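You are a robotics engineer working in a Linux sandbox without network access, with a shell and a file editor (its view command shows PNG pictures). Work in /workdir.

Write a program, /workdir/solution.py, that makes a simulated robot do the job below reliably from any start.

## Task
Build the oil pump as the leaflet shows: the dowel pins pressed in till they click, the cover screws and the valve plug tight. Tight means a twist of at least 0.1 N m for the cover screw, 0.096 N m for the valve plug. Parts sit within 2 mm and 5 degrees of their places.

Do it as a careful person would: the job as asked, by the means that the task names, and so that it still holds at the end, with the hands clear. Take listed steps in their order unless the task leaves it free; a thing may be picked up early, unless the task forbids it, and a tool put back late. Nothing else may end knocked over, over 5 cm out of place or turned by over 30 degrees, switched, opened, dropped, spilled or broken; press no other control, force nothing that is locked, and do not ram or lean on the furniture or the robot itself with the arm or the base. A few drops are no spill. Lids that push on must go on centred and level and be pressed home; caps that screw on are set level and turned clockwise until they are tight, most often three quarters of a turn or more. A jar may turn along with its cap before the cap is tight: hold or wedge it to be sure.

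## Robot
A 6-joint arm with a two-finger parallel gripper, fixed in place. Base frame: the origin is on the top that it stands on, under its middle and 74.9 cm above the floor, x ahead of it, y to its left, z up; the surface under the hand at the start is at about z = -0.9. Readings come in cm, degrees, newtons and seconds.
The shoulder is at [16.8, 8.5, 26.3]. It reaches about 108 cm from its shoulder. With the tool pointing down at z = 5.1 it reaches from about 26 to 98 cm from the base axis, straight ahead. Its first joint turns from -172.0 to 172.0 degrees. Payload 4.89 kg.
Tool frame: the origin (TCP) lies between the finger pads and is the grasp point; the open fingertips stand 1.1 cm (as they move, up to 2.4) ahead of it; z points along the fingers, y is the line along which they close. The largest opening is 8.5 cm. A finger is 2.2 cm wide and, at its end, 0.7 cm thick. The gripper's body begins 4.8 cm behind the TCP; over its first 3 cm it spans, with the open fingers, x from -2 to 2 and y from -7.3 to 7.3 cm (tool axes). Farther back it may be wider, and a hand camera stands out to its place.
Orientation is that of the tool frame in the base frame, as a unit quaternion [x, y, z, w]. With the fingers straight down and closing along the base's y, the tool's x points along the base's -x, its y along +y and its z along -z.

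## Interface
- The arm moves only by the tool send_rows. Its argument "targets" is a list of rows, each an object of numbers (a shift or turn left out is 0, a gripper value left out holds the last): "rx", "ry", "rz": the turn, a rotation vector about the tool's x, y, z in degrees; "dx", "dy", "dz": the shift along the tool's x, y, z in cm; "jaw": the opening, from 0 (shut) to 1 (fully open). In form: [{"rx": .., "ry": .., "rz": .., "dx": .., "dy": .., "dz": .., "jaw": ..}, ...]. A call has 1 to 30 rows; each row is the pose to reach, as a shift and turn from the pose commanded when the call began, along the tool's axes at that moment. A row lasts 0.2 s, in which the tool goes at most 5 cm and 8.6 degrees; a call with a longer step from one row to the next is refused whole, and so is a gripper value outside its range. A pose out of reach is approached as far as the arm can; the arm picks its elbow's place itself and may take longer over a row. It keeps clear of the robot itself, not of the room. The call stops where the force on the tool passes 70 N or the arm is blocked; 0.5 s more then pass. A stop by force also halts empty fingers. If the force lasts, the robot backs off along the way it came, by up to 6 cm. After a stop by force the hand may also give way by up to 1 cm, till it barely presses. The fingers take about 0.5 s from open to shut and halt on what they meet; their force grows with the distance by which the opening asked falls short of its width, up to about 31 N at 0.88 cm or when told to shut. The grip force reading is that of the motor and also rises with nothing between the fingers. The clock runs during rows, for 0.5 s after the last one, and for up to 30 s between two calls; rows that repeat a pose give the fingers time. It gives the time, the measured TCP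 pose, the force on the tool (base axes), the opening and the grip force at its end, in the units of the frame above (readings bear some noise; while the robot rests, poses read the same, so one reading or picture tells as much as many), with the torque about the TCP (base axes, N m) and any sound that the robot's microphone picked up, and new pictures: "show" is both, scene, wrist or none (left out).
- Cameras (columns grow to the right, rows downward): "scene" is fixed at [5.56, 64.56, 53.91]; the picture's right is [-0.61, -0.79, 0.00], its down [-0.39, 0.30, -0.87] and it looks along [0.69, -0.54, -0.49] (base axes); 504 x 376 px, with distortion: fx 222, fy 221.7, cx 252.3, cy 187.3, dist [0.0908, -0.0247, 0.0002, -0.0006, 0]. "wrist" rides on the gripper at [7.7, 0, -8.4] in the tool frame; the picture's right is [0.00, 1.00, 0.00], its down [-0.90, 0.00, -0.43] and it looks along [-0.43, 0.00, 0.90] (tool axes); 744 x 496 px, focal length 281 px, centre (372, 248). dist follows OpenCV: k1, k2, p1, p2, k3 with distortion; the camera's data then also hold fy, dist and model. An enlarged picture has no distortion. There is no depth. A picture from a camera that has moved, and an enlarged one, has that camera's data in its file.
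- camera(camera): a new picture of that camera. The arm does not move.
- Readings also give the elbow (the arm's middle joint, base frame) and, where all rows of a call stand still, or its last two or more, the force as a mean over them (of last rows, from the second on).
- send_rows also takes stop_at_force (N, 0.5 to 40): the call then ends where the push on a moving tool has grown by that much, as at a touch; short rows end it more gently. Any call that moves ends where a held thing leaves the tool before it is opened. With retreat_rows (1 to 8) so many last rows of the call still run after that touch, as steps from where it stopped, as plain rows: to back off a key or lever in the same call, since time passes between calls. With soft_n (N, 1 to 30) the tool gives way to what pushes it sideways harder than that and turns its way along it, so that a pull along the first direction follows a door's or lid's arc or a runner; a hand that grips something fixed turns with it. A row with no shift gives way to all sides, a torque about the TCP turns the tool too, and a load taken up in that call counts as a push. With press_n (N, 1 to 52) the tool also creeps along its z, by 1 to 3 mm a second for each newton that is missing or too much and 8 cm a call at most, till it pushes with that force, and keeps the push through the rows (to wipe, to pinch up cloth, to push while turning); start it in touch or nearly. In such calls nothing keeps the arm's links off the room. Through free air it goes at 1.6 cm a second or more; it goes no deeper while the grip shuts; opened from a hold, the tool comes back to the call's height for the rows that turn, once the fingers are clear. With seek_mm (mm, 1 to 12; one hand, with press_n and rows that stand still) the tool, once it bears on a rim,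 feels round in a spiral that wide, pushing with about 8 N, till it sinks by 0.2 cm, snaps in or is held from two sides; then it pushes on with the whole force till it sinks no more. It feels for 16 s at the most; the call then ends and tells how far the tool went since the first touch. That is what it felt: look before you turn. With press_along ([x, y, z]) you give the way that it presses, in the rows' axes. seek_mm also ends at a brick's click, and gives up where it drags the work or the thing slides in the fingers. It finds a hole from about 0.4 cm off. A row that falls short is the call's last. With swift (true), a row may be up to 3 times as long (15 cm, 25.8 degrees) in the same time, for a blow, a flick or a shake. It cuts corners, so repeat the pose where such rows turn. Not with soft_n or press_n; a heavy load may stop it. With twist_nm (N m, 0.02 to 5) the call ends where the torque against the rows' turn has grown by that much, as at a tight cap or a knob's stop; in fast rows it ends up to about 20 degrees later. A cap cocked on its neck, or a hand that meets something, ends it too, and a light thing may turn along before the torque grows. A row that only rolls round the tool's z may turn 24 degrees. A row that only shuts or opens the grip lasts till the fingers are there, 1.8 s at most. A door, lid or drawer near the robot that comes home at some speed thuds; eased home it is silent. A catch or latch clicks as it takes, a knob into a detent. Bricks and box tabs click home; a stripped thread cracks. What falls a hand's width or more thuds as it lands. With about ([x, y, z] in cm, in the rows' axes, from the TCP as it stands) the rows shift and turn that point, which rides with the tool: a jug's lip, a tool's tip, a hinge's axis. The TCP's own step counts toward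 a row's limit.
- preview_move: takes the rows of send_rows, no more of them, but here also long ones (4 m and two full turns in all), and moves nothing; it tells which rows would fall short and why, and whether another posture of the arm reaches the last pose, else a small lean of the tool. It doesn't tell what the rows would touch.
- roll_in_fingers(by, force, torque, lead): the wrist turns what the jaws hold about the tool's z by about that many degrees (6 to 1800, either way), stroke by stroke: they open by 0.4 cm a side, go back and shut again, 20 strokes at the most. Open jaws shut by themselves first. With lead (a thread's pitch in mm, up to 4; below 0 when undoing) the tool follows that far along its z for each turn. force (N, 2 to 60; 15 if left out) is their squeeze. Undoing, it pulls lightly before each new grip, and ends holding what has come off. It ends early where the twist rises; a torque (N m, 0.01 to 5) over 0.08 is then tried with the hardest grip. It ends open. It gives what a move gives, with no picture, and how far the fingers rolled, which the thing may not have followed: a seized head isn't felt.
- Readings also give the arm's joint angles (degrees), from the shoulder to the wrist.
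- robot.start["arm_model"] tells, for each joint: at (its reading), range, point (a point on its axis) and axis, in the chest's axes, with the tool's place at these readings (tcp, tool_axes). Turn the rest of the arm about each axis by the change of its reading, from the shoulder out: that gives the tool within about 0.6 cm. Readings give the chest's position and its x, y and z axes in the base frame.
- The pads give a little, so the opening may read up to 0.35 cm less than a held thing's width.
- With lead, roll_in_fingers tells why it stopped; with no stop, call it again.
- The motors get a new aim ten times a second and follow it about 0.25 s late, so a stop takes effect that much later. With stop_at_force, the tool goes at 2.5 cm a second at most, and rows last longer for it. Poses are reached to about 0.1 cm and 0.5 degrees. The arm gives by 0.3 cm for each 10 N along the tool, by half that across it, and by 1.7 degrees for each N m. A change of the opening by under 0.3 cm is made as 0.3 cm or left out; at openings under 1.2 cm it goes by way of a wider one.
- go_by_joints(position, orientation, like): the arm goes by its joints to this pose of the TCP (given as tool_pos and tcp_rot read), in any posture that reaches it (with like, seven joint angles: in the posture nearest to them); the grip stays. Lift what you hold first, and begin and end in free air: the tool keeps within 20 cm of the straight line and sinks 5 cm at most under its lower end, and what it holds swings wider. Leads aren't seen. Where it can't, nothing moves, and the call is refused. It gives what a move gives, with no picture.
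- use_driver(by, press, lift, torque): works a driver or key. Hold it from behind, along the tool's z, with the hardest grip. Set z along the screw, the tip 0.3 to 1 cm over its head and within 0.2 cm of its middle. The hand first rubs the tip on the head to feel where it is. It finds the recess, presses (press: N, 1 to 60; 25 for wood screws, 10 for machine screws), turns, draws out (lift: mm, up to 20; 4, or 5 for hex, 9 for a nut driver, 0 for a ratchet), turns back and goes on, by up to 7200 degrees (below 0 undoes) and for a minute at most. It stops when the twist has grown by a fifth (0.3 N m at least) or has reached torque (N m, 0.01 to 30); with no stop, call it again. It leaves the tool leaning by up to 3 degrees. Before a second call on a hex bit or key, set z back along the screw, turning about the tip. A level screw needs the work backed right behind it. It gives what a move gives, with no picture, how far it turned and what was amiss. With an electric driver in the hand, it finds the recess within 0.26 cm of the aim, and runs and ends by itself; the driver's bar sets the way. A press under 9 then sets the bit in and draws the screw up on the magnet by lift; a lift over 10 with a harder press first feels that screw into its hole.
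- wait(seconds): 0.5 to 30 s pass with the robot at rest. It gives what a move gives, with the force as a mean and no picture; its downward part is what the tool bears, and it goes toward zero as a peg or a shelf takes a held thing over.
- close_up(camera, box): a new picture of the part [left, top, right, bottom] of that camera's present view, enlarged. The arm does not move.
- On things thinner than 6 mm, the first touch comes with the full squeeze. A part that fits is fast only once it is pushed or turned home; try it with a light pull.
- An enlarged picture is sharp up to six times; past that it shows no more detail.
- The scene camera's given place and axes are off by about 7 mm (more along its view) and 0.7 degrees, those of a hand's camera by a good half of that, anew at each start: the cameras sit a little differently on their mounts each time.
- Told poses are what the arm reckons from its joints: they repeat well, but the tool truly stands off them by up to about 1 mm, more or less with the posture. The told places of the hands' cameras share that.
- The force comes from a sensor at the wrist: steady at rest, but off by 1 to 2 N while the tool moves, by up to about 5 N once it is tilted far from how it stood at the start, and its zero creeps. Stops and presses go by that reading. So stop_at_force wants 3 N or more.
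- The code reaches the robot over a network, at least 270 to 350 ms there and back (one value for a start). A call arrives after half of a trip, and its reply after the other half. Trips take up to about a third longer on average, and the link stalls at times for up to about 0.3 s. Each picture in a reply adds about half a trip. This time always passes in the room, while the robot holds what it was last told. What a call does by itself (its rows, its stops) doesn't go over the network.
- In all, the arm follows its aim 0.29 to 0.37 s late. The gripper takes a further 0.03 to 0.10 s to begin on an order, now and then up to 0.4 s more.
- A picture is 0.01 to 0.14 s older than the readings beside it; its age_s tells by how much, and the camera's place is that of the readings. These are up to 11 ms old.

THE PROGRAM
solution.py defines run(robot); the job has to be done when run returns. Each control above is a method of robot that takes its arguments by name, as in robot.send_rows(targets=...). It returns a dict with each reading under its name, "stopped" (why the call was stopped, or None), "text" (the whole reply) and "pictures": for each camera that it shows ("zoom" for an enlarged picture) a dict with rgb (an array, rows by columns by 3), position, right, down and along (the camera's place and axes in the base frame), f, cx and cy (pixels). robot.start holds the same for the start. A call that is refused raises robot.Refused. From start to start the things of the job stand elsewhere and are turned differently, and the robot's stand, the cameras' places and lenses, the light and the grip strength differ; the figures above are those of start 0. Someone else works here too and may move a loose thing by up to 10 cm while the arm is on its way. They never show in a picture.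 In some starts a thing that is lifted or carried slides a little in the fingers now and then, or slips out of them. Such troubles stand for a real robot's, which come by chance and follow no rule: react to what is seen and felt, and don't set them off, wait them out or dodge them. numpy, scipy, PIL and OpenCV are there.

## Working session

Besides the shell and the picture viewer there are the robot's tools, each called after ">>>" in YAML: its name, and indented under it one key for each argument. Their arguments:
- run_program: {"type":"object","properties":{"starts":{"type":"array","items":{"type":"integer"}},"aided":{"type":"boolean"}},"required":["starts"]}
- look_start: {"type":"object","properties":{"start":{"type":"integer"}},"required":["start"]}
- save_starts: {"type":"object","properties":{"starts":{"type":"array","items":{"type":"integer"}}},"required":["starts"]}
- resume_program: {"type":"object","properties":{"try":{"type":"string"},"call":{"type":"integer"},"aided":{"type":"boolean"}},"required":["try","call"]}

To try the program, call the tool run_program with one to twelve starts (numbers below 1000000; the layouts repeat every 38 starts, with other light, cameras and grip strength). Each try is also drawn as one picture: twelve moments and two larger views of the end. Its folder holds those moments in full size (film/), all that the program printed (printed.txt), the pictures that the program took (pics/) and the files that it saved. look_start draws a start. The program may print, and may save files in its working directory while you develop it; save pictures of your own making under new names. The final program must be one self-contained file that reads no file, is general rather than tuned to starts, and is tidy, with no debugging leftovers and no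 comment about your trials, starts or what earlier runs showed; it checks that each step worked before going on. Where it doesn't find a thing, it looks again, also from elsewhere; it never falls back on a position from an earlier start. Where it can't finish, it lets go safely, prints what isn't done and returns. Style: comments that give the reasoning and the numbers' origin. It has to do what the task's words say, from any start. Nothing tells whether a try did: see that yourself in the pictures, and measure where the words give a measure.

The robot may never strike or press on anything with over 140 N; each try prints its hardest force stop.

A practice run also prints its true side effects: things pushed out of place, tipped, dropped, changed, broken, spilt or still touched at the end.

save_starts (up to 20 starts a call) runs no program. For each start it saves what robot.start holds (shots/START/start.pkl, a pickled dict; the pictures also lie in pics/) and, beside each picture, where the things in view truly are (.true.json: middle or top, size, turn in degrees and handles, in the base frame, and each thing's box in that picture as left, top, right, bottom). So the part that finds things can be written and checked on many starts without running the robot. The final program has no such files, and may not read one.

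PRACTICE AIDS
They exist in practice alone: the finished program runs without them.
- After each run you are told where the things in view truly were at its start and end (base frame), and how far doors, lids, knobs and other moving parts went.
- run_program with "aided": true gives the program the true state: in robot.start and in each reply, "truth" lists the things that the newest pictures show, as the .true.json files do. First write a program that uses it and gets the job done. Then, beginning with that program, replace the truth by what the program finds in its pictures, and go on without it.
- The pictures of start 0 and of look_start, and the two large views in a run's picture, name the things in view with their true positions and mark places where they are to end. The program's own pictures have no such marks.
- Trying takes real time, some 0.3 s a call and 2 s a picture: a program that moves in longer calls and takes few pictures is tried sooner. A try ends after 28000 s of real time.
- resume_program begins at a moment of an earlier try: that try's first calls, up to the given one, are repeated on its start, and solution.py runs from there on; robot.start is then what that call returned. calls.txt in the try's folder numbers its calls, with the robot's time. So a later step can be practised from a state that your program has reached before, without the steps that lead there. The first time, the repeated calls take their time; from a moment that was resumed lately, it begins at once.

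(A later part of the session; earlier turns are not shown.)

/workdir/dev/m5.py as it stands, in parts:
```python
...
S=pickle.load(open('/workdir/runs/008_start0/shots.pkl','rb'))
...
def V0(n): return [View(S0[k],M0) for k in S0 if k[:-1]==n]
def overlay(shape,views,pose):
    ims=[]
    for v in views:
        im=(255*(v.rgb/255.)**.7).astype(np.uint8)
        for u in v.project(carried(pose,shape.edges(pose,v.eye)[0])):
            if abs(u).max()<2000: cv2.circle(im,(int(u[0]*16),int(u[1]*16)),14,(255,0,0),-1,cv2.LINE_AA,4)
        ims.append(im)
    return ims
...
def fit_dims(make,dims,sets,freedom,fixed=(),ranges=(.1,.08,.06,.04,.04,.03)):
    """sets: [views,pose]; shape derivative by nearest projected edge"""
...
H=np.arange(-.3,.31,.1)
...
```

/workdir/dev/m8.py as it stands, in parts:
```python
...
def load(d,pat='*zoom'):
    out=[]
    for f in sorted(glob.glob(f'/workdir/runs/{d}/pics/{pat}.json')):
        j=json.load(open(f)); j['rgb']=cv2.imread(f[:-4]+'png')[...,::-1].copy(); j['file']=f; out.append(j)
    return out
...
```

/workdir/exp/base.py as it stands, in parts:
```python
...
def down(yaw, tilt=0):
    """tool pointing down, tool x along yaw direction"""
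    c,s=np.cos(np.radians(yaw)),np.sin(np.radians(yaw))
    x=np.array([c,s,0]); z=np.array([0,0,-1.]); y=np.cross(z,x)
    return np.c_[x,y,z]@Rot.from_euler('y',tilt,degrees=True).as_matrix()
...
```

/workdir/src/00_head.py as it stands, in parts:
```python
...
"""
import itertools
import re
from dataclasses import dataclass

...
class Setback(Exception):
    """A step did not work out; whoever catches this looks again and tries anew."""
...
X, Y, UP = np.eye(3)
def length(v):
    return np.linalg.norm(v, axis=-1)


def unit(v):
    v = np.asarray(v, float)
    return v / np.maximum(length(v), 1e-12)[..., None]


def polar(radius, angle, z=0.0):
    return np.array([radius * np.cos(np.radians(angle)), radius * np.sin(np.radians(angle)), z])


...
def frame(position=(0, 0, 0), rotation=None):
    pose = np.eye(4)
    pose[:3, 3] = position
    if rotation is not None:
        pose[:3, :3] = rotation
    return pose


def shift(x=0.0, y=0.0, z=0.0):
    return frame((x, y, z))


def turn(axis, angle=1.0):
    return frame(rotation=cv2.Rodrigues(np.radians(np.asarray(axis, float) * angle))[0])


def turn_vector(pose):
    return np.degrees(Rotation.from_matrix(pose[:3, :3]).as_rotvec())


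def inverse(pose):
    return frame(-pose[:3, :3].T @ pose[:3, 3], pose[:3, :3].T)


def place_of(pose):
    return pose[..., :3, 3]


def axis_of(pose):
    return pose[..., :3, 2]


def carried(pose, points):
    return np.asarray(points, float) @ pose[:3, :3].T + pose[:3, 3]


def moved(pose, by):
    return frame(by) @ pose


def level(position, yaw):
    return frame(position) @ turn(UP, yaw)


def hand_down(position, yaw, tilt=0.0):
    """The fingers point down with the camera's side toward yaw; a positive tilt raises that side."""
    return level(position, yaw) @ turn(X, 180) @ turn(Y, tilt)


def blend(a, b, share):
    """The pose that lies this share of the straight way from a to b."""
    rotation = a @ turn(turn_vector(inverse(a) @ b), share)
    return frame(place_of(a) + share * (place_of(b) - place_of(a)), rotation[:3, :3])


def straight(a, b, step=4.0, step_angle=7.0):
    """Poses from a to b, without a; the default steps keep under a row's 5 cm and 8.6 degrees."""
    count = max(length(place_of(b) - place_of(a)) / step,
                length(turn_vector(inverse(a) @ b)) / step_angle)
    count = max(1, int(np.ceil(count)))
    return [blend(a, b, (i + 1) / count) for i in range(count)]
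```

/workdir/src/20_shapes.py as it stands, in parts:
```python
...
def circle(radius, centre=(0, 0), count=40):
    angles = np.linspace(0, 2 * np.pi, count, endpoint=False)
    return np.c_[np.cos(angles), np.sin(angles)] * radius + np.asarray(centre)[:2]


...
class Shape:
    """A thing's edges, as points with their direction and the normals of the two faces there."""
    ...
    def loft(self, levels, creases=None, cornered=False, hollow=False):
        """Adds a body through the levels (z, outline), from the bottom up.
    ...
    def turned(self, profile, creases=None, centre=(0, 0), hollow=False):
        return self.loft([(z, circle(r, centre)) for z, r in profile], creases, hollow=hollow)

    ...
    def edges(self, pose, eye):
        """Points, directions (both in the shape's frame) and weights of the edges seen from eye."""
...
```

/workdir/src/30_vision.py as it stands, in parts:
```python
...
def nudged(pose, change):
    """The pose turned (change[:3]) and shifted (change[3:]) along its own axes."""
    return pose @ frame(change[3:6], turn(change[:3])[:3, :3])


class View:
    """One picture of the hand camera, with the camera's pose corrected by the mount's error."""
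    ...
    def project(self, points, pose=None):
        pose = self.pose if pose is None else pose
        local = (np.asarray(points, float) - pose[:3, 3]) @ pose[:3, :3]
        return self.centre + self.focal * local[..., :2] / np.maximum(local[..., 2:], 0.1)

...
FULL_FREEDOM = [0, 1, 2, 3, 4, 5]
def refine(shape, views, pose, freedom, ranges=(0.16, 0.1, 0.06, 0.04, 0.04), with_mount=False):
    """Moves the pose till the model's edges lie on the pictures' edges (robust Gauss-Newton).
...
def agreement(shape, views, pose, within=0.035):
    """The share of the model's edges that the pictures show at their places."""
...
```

View /workdir/pics/m.png

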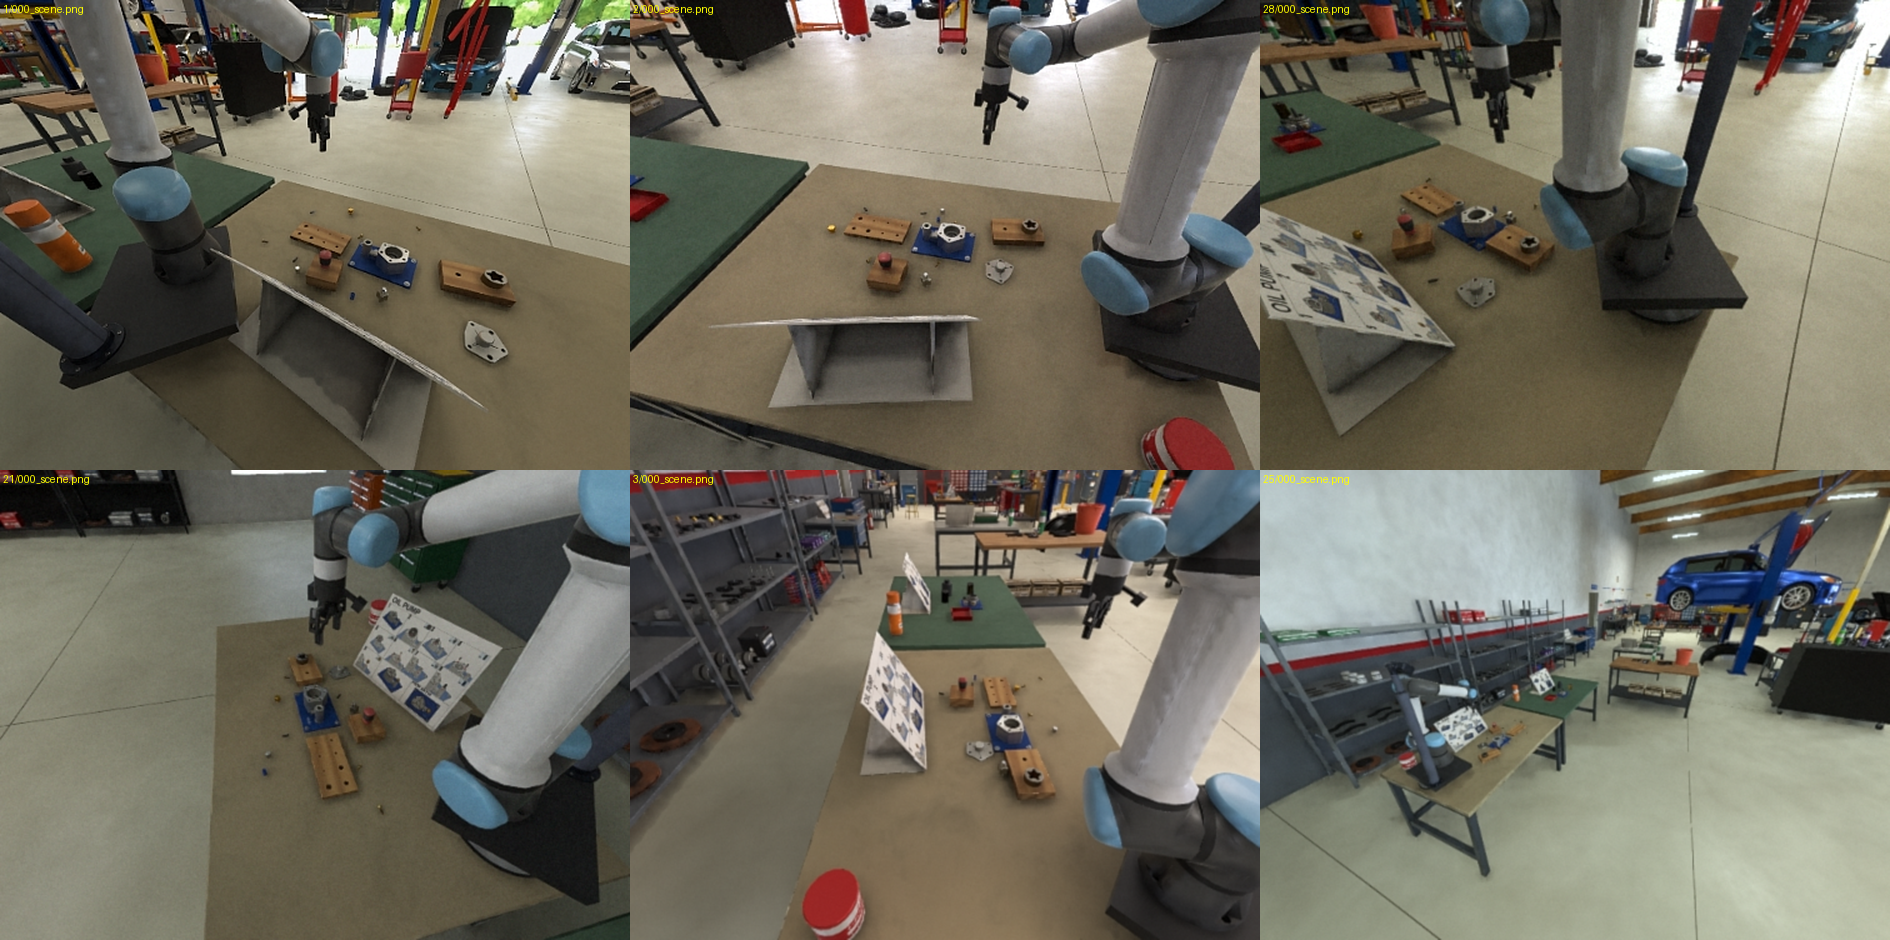

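```bash
cd /workdir && cat > src/10_arm.py <<'E'
# ------------------------------------------------------------------------------------------------
# The arm and the hand
# ------------------------------------------------------------------------------------------------

# The lengths are those of robot.start["arm_model"]. The ranges keep a few degrees inside the true
# ones, off the wrist's singular postures, and under the 159 degrees at which the elbow is halted.
SHOULDER = np.array([6.0, 0.0, 26.3])
UPPER_ARM, FOREARM, SIDE_STEP, WRIST_LINK, HAND_LENGTH = 42.5, 39.22, 13.4, 10.0, 24.21
JOINT_RANGES = np.array([(-165, 165), (-90, 107), (10, 157.5), (-60, 268), (20, 160), (-171, 171)])
CAMERA = frame((7.725, -0.036, -8.472), np.c_[Y, (-0.90274, 0, -0.43019), (-0.43019, 0, 0.90274)])
FULL_OPENING = 8.5
PAD_WIDTH, PAD_LENGTH = 2.2, 3.75


def joints_for(poses):
    """The joint angles for tool poses, in the posture of the start; NaN where out of reach."""
    axis = axis_of(poses)
    wrist = place_of(poses) - HAND_LENGTH * axis - SHOULDER
    with np.errstate(invalid="ignore"):
        pan = np.arctan2(wrist @ Y, wrist @ X) - np.arcsin(SIDE_STEP / length(wrist[..., :2]))
        ahead = np.stack([np.cos(pan), np.sin(pan), 0 * pan], -1)
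        pitch = np.arctan2(-dot(axis, ahead), -axis @ UP)
        link = ahead * np.cos(pitch)[..., None] - UP * np.sin(pitch)[..., None]
        out, up = dot(wrist - WRIST_LINK * link, ahead), (wrist - WRIST_LINK * link) @ UP
        elbow = np.arccos((out ** 2 + up ** 2 - UPPER_ARM ** 2 - FOREARM ** 2)
                          / (2 * UPPER_ARM * FOREARM))
        lean = np.arctan2(out, up) - np.arctan2(FOREARM * np.sin(elbow),
                                                UPPER_ARM + FOREARM * np.cos(elbow))
        swivel = np.arccos(dot(axis, np.cross(UP, ahead)))
        roll = np.arctan2(dot(link, poses[..., :3, 1]), -dot(link, poses[..., :3, 0]))
        joints = np.degrees(np.stack([pan, lean, elbow, lean + elbow - pitch, swivel, roll], -1))
        within = ((joints >= JOINT_RANGES[:, 0]) & (joints <= JOINT_RANGES[:, 1])).all(-1)
    return np.where(within[..., None], joints, np.nan)


def pose_for(joints):
    pan, lean, elbow, wrist, swivel, roll = joints
    return (level(SHOULDER, pan) @ turn(Y, lean) @ shift(z=UPPER_ARM) @ turn(Y, elbow)
            @ shift(z=FOREARM) @ turn(Y, -wrist) @ shift(WRIST_LINK, SIDE_STEP)
            @ turn(X, 90 - swivel) @ turn(Y, 180) @ turn(UP, roll) @ shift(z=HAND_LENGTH))


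def reachable(poses):
    return ~np.isnan(joints_for(poses)[..., 0])


def arm_points(joints):
    """Points on the undersides of balls, 6.8 cm in radius, that enclose the arm's links."""
    pan, lean, elbow, wrist = np.radians(joints.T[:4, :, None])
    ahead = np.cos(pan) * X + np.sin(pan) * Y
    upper, fore, link = (size * (np.sin(angle) * ahead + np.cos(angle) * UP) for size, angle in (
        (UPPER_ARM, lean), (FOREARM, lean + elbow), (WRIST_LINK, lean + elbow - wrist + np.pi / 2)))
    side = SIDE_STEP * np.cross(UP, ahead)
    centres = [start + share * way
               for start, way, count in ((side, upper, 7), (upper, fore, 7),
                                         (upper + fore, side, 3), (upper + fore + side, link, 3))
               for share in np.linspace(0, 1, count)]
    ball = [polar(6.8 * np.cos(dip), angle, -6.8 * np.sin(dip))
            for dip, step in ((0, 30), (0.5, 30), (1, 45), (np.pi / 2, 360))
            for angle in range(0, 360, step)]
    return (SHOULDER + np.stack(centres, 1)[:, :, None] + ball).reshape(len(joints), -1, 3)


def fingertip(opening):
    """How far the fingertips stand ahead of the TCP: they swing on links 5.715 cm long."""
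    return np.sqrt(5.715 ** 2 - (opening / 2 - 0.52) ** 2) - 3.26


def hand_boxes(opening):
    """The hand as boxes in the tool frame: one corner, the opposite one, the room to be left."""
    tip, half = fingertip(opening), opening / 2
    finger = [((-PAD_WIDTH / 2, half, tip - PAD_LENGTH), (PAD_WIDTH / 2, half + 0.7, tip), 0.0),
              ((-0.7, half + 0.7, tip - 4.0), (0.7, half + 1.3, tip - 0.65), 0.05),   # bracket
              ((-1.4, half + 0.2, tip - 5.5), (1.4, half + 3.2, tip - 3.75), 0.2),    # knuckle
              ((-2.0, 0.0, -9.5), (2.0, 7.3, -4.0), 0.3)]                             # links
    other = np.array([1, -1, 1])
    return ([(np.array(a), np.array(b), room) for a, b, room in finger]
            + [(other * a, other * b, room) for a, b, room in finger]
            + [(np.array([-5.4, -1.3, -12.2]), np.array([9.7, 1.3, -8.2]), 0.8),      # camera
               (np.array([-3.7, -3.7, -20.0]), np.array([3.7, 3.7, -9.5]), 0.5)])     # body


@functools.lru_cache(maxsize=None)
def hand_points(opening):
    """Points all over the hand's boxes, set more closely on the fingers."""
    points = []
    for a, b, room in hand_boxes(opening):
        low, high = np.minimum(a, b) - room, np.maximum(a, b) + room
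        counts = np.ceil((high - low) / min(0.55 + 3 * room, 1.9)).astype(int) + 1
        grid = np.array(list(itertools.product(*map(np.linspace, low, high, counts))))
        points.append(grid[((grid == low) | (grid == high)).any(1)])
    return np.vstack(points)


class Arm:
    """Moves the arm by poses. Rows count from the pose last commanded, which is tracked as aim."""

    def __init__(self, robot):
        self.robot = robot
        self.note(robot.start)
        self.aim = self.pose

    def note(self, reply):
        self.reply = reply
        self.pose = frame(reply["tool_pos"], Rotation.from_quat(reply["tcp_rot"]).as_matrix())
        self.force = np.array(reply["ft_force"])
        self.opening = reply["opening"]

    def rows(self, poses):
        steps = [inverse(self.aim) @ pose for pose in poses]
        return [dict(zip(("dx", "dy", "dz", "rx", "ry", "rz"),
                         np.r_[place_of(step), turn_vector(step)].tolist())) for step in steps]

    def follow(self, poses, opening=None, **stops):
        """Goes through the poses; gives the reason if that ended early."""
        for first in range(0, len(poses), 30):
            part = poses[first:first + 30]
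            jaw = {} if opening is None else {"jaw": float(np.clip(opening / FULL_OPENING, 0, 1))}
            self.note(self.robot.send_rows(targets=[row | jaw for row in self.rows(part)], **stops))
            ended = self.reply["stopped"] or ("out of reach" in self.reply["text"] and "out of reach")
            self.aim = self.pose if ended else part[-1]
            if ended:
                return ended
        return None

    def glide(self, poses, opening=None):
        """Moves through free air. At rest there, the reading tells the commanded pose to within
        the motors' steps of about 1 mm, so half of a small difference goes into aim."""
        ended = self.follow(poses + poses[-1:], opening)
        if ended:
            raise Setback(f"a move ended early: {ended}")
        self.aim = blend(self.aim, self.pose, 1.0 if apart(self.aim, self.pose) > 0.13 else 0.5)

    def go(self, pose, step=4.0):
        self.glide(straight(self.aim, pose, step))

    def lift(self, height):
        self.go(raised(self.aim, height), step=1.0)

    def feel(self, pose, force, step=0.15):
        """Creeps toward the pose; true if something touched on the way."""
        ended = self.follow(straight(self.aim, pose, step), stop_at_force=force)
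        if ended and "force" not in ended:
            raise Setback(f"a move ended early: {ended}")
        return bool(ended)

    def set_jaws(self, opening):
        self.follow([self.aim], opening)

    def would_reach(self, poses):
        """Asks the robot itself, which alone knows where the arm would meet its own body."""
        picks = np.unique(np.linspace(len(poses) - 1, 0, 30).astype(int))
        try:
            reply = self.robot.preview_move(targets=self.rows([poses[i] for i in picks]))
        except self.robot.Refused:
            return False
        return "would fall short" not in reply["text"]


def raised(pose, height):
    """The pose lifted; at the rim of the arm's reach it is also drawn toward the middle of that."""
    offset = (place_of(pose) - SHOULDER) * (1, 1, 0)
    inward = unit(offset) * np.sign(55 - length(offset))
    tries = [moved(pose, height * (UP + slant * inward)) for slant in (0, 0.1, 0.2, 0.35, 0.6)]
    return tries[int(np.argmax(reachable(np.array(tries))))]


# ------------------------------------------------------------------------------------------------
# Keeping clear of things
# ------------------------------------------------------------------------------------------------

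class Terrain:
    """The height of whatever stands on the bench, on a grid of 1 mm, each solid widened by room."""

    CELLS = 1150  # to each side of the base: a little more than the arm reaches

    def __init__(self, floor, solids, room):
        self.grid = np.full((2 * self.CELLS,) * 2, floor, np.float32)
        for points in sorted(solids, key=lambda solid: solid[:, 2].max()):
            outline = cv2.convexHull(np.int32((points[:, :2] * 10 + self.CELLS) * 16))
            top = float(points[:, 2].max())
            cv2.fillConvexPoly(self.grid, outline, top, shift=4)
            if room:
                cv2.polylines(self.grid, [outline], True, top, round(20 * room), shift=4)

    def height(self, points):
        cells = np.rint(points[..., :2] * 10).astype(np.int32) + self.CELLS
        cells = np.clip(cells, 0, 2 * self.CELLS - 1)
        return self.grid[cells[..., 1], cells[..., 0]]

    def gap(self, points):
        return (points[..., 2] - self.height(points)).min(-1)

    def clearance(self, poses, opening, load=()):
        """For each tool pose, how far the hand, its load and the arm stay above everything;
        minus infinity where the pose is out of reach."""
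        poses = np.reshape(poses, (-1, 4, 4))
        joints = joints_for(poses)
        within = ~np.isnan(joints[:, 0])
        gaps = np.full(len(poses), -np.inf)
        if within.any():
            points = carried(poses[within], np.vstack([hand_points(round(opening, 1)), *load]))
            gaps[within] = np.minimum(self.gap(points), self.gap(arm_points(joints[within])))
        return gaps


def sweep(start, goal):
    """Poses along the straight way in joint space, which keeps every joint in its range. Where
    that way sags, it is lifted."""
    first, last = joints_for(start), joints_for(goal)
    if np.isnan([first, last]).any():
        return None
    count = 1
    while True:
        shares = np.linspace(0, 1, count + 1)
        poses = np.array([pose_for(first + share * (last - first)) for share in shares])
        poses[:, 2, 3] = np.maximum(poses[:, 2, 3], np.interp(shares, (0, 1), poses[[0, -1], 2, 3]))
        excess = max(max(apart(a, b) / 4.2, turned_by(a, b) / 7.8) for a, b in zip(poses, poses[1:]))
        if excess <= 1:
            return list(poses[1:])
        count = int(np.ceil(count * excess))


def route(start, goal, terrain, opening, load=()):
    """Straight up, across at the least height that clears everything by 1.5 cm, straight down.

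    Nothing on the bench overhangs, so going up from a free pose and down to one is free too."""
    points = np.vstack([hand_points(round(opening, 1)), *load])
    lows = [carried(pose, points)[:, 2].min() for pose in (start, goal)]
    for height in min(lows) + np.arange(0, 46, 2.5):
        up, over = (raised(pose, max(0, height - low)) for pose, low in zip((start, goal), lows))
        across = sweep(up, over)
        if across is None:
            continue
        between = [blend(a, b, 0.5) for a, b in zip([up] + across, across)]
        if terrain.clearance([up] + across + between, opening, load).min() > 1.5:
            return ((straight(start, up, 3) if height > lows[0] else []) + across
                    + (straight(over, goal, 3) if height > lows[1] else []))
    return None


E
python3 - <<'E'
s=open('/workdir/src/00_head.py').read()
s=s.replace("import itertools\nimport re\n","import functools\nimport itertools\n")
s=s.replace('''def unit(v):''','''def dot(a, b):
    return (a * b).sum(-1)


def unit(v):''')
s=s.replace('''    return np.asarray(points, float) @ pose[:3, :3].T + pose[:3, 3]
''','''    """The points of a frame in the frame above it; several poses give several sets of points."""
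    origin = place_of(pose) if pose.ndim == 2 else place_of(pose)[:, None]
    return np.asarray(points, float) @ np.swapaxes(pose[..., :3, :3], -1, -2) + origin


def apart(a, b):
    return length(place_of(a) - place_of(b))


def turned_by(a, b):
    return length(turn_vector(inverse(a) @ b))
''')
s=s.replace('''    count = max(length(place_of(b) - place_of(a)) / step,
                length(turn_vector(inverse(a) @ b)) / step_angle)
    count = max(1, int(np.ceil(count)))
''','''    count = int(np.ceil(max(1, apart(a, b) / step, turned_by(a, b) / step_angle)))
''')
open('/workdir/src/00_head.py','w').write(s)
E
cat > dev/lib.py <<'E'
import pickle,time,sys,glob,json,os
for f in sorted(glob.glob('/workdir/src/*.py')): exec(compile(open(f).read(),f,'exec'))
np.set_printoptions(precision=2,suppress=True,linewidth=170)
def draw(view,shape,pose,im=None,col=(255,0,0),r=14):
    im=(255*(view.rgb/255.)**.75).astype(np.uint8) if im is None else im
    for u in view.project(carried(pose,shape.edges(pose,view.eye)[0])):
        if abs(u).max()<4000: cv2.circle(im,(int(u[0]*16),int(u[1]*16)),r,col,-1,cv2.LINE_AA,4)
    return im
def sheet(ims,out='/workdir/pics/m.png',cols=3,scale=1):
    ims=[cv2.resize(i,None,fx=scale,fy=scale,interpolation=cv2.INTER_AREA) for i in ims]
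    while len(ims)%cols: ims.append(0*ims[0])
    cv2.imwrite(out,np.vstack([np.hstack(ims[i:i+cols]) for i in range(0,len(ims),cols)])[...,::-1])
E
python3 - <<'E'
exec(open('/workdir/dev/lib.py').read())
for k in (0,5,17):
    s=pickle.load(open(f'/workdir/shots/{k}/start.pkl','rb')); T=frame(s['tool_pos'],Rotation.from_quat(s['tcp_rot']).as_matrix())
    print(joints_for(T),s['joint angles'],abs(pose_for(joints_for(T))-T).max())
T=hand_down((50,20,3),70,45)@turn(X,10); print(joints_for(T),abs(pose_for(joints_for(T))-T).max(),len(hand_points(2.0)))
t=time.time(); G=Terrain(-1,[np.c_[circle(5,(55,0)),np.full(40,8)]],2); print(time.time()-t)
t=time.time(); R=route(T,hand_down((60,-30,2),250,-30),G,2); print(time.time()-t,len(R),[round(p[2,3],1) for p in R])
t=time.time(); G.clearance([T]*500,2); print(time.time()-t)
E
```

```text
[-51.79 -15.71 118.98 103.27  90.   -51.79] [-51.8, -15.7, 0.0, 119.0, 103.3, 90.0, -51.8] 7.105427357601002e-15
[-62.62  14.08 101.65 115.73  90.   -62.62] [-62.6, 14.1, 0.0, 101.7, 115.8, 90.0, -62.6] 1.4210854715202004e-14
[ -2.7    7.58 110.38 117.96  90.    -2.7 ] [-2.7, 7.6, 0.0, 110.3, 117.9, 90.0, -2.7] 7.105427357601002e-15
[-14.79  36.77 136.24 164.06  44.83  87.33] 7.105427357601002e-15 1008
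0.014566898345947266
0.07649374008178711 33 [np.float64(5.9), np.float64(8.8), np.float64(11.6), np.float64(14.5), np.float64(14.5), np.float64(14.5), np.float64(14.5), np.float64(14.5), np.float64(14.5), np.float64(14.5), np.float64(14.5), np.float64(14.5), np.float64(14.5), np.float64(14.5), np.float64(14.5), np.float64(14.5), np.float64(14.5), np.float64(14.5), np.float64(14.5), np.float64(14.5), np.float64(14.5), np.float64(14.5), np.float64(14.5), np.float64(14.5), np.float64(14.5), np.float64(14.5), np.float64(14.5), np.float64(14.5), np.float64(12.0), np.float64(9.5), np.float64(7.0), np.float64(4.5), np.float64(2.0)]
0.040038347244262695
```

```bash
cd /workdir && cat > dev/d1.py <<'E'
exec(open('/workdir/dev/lib.py').read())
M=nudged(np.eye(4),np.array([0.08,0.15,0.052,0.273,-0.12,0.494]))
D=pickle.load(open('/workdir/runs/017_start0/shots.pkl','rb')); H=pickle.load(open('/workdir/runs/023_start0/shots.pkl','rb'))
ims=[(255*(p['rgb']/255.)**.6).astype(np.uint8) for p in [D['D0'],D['D3'],D['D4'],H['H0'],H['H2'],H['H3']]]
sheet(ims,cols=3,scale=.8)
E
python3 dev/d1.py
```

```text
(no output)
```

View /workdir/pics/m.png

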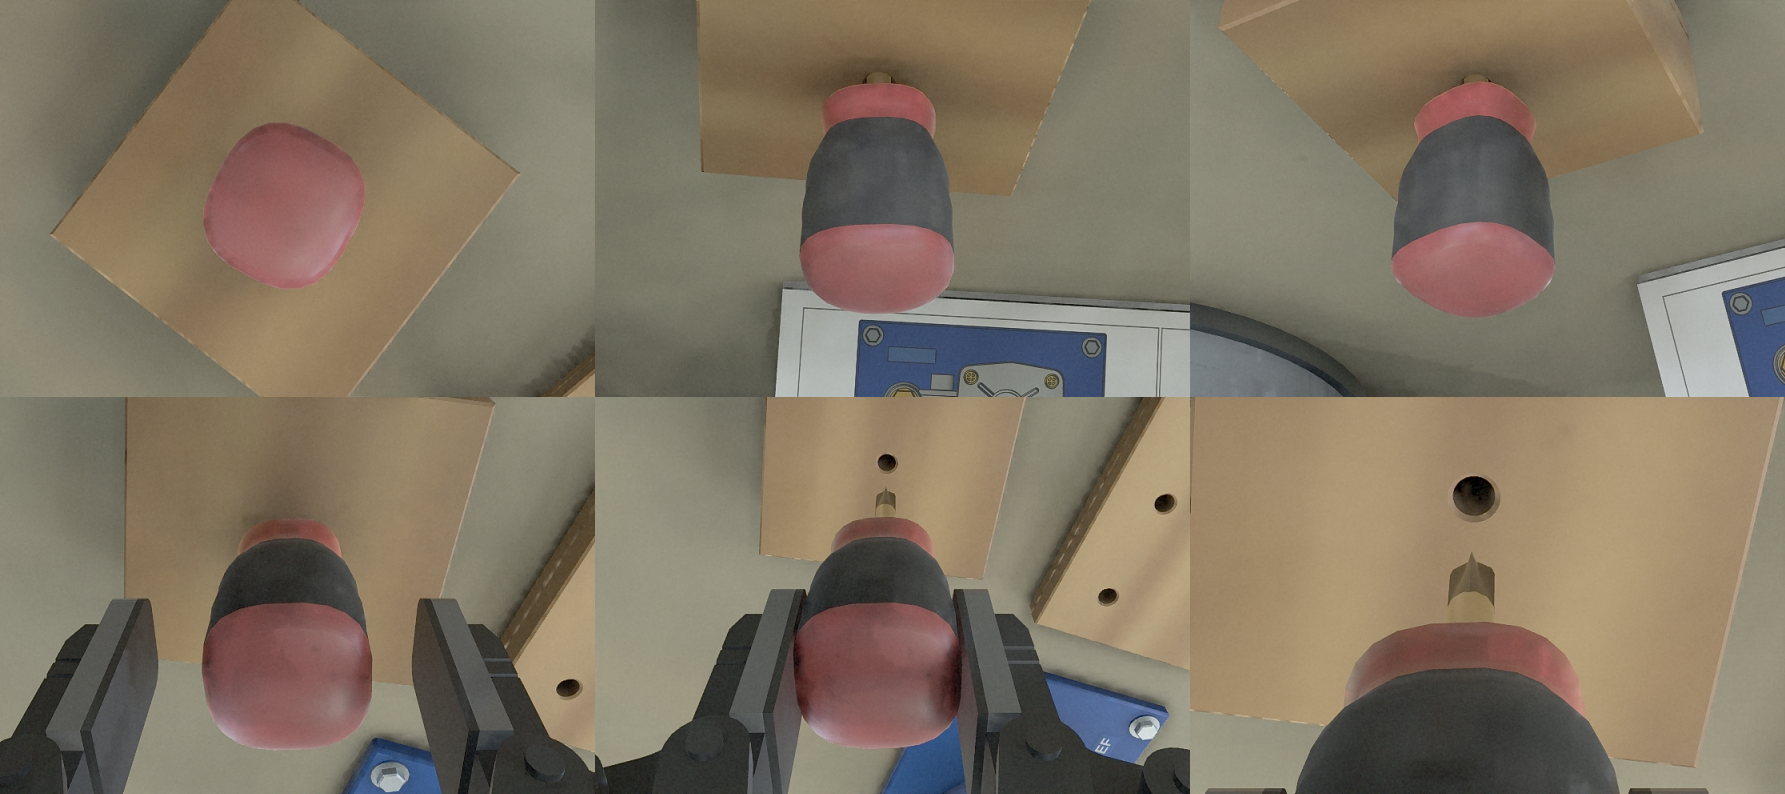

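```bash
cd /workdir && cat > dev/d2.py <<'E'
exec(open('/workdir/dev/m5.py').read().split("def star5")[0])
D=pickle.load(open('/workdir/runs/017_start0/shots.pkl','rb')); H=pickle.load(open('/workdir/runs/023_start0/shots.pkl','rb'))
DV=[View(D[f'D{k}'],M) for k in range(9)]+[View(S[f'ST{k}'],M) for k in range(2)]+V0('DR')+[View(H['H0'],M)]
def sq(r,n,e):
    c=circle(1,count=48); return c*r/((abs(c)**n).sum(1)**(1/n))[:,None]*[1+e,1-e]
def mk(r0,r1,r1b,z2,r2,r3,r3b,r4,r5,r6,r7,z8,n,e,rs=.3,zs=-4.1,zt=-4.75):
    sh=Shape(.12).loft([(z,sq(r,n,e)) for z,r in ((-.45,r0),(-.2,r1),(.1,r1b),(z2,r2),(1.3,r3),(2.1,r3b),(3,r4),(3.85,r5),(4.25,r6),(z8-.15,r7),(z8,.6))],[0,0,0,1,0,0,0,1,0,0,0])
    return sh.turned([(zt,.02),(zs,rs),(-.45,rs)],[0,0,0])
sets=[[DV,level([33.65,-3.3,4.75],150)]]
sh,d=fit_dims(mk,dict(r0=1.15,r1=1.35,r1b=1.4,z2=.63,r2=1.29,r3=1.5,r3b=1.63,r4=1.67,r5=1.63,r6=1.5,r7=1.1,z8=4.65,n=2.7,e=0.),sets,FULL_FREEDOM,ranges=(.25,.2,.15,.1,.08,.06,.05,.04)); o=overlay(sh,*sets[0]); ims=[o[0],o[3],o[4],o[-1]]
P=sets[0][1]; held=inverse(H['H1']['tool'])@P; print(place_of(held),axis_of(held))
HV=[View(H[k],M) for k in('H2','H3')]; Q=refine(sh,HV,H['H2']['tool']@held,FULL_FREEDOM,(.2,.15,.1,.06,.04)); h=inverse(H['H2']['tool'])@Q; print(place_of(h),axis_of(h),carried(h,(0,0,-4.75)),agreement(sh,HV,Q))
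ims+=overlay(sh,HV,Q)
sheet(ims,'/workdir/pics/m.png',3,240)
E
python3 dev/d2.py
```

```text
{'r0': 1.192, 'r1': 1.342, 'r1b': 1.343, 'z2': 0.635, 'r2': 1.243, 'r3': 1.492, 'r3b': 1.625, 'r4': 1.652, 'r5': 1.646, 'r6': 1.477, 'r7': 1.121, 'z8': 4.631, 'n': 2.726, 'e': 0.029}
    [33.656 -3.175  4.723] [0.001 0.    1.   ] 151.9 agree 0.674
[0.034 0.087 4.517] [ 0.001  0.    -1.   ]
[0.033 0.052 4.58 ] [-0.012 -0.011 -1.   ] [0.088 0.104 9.33 ] 0.7281250390955238
```

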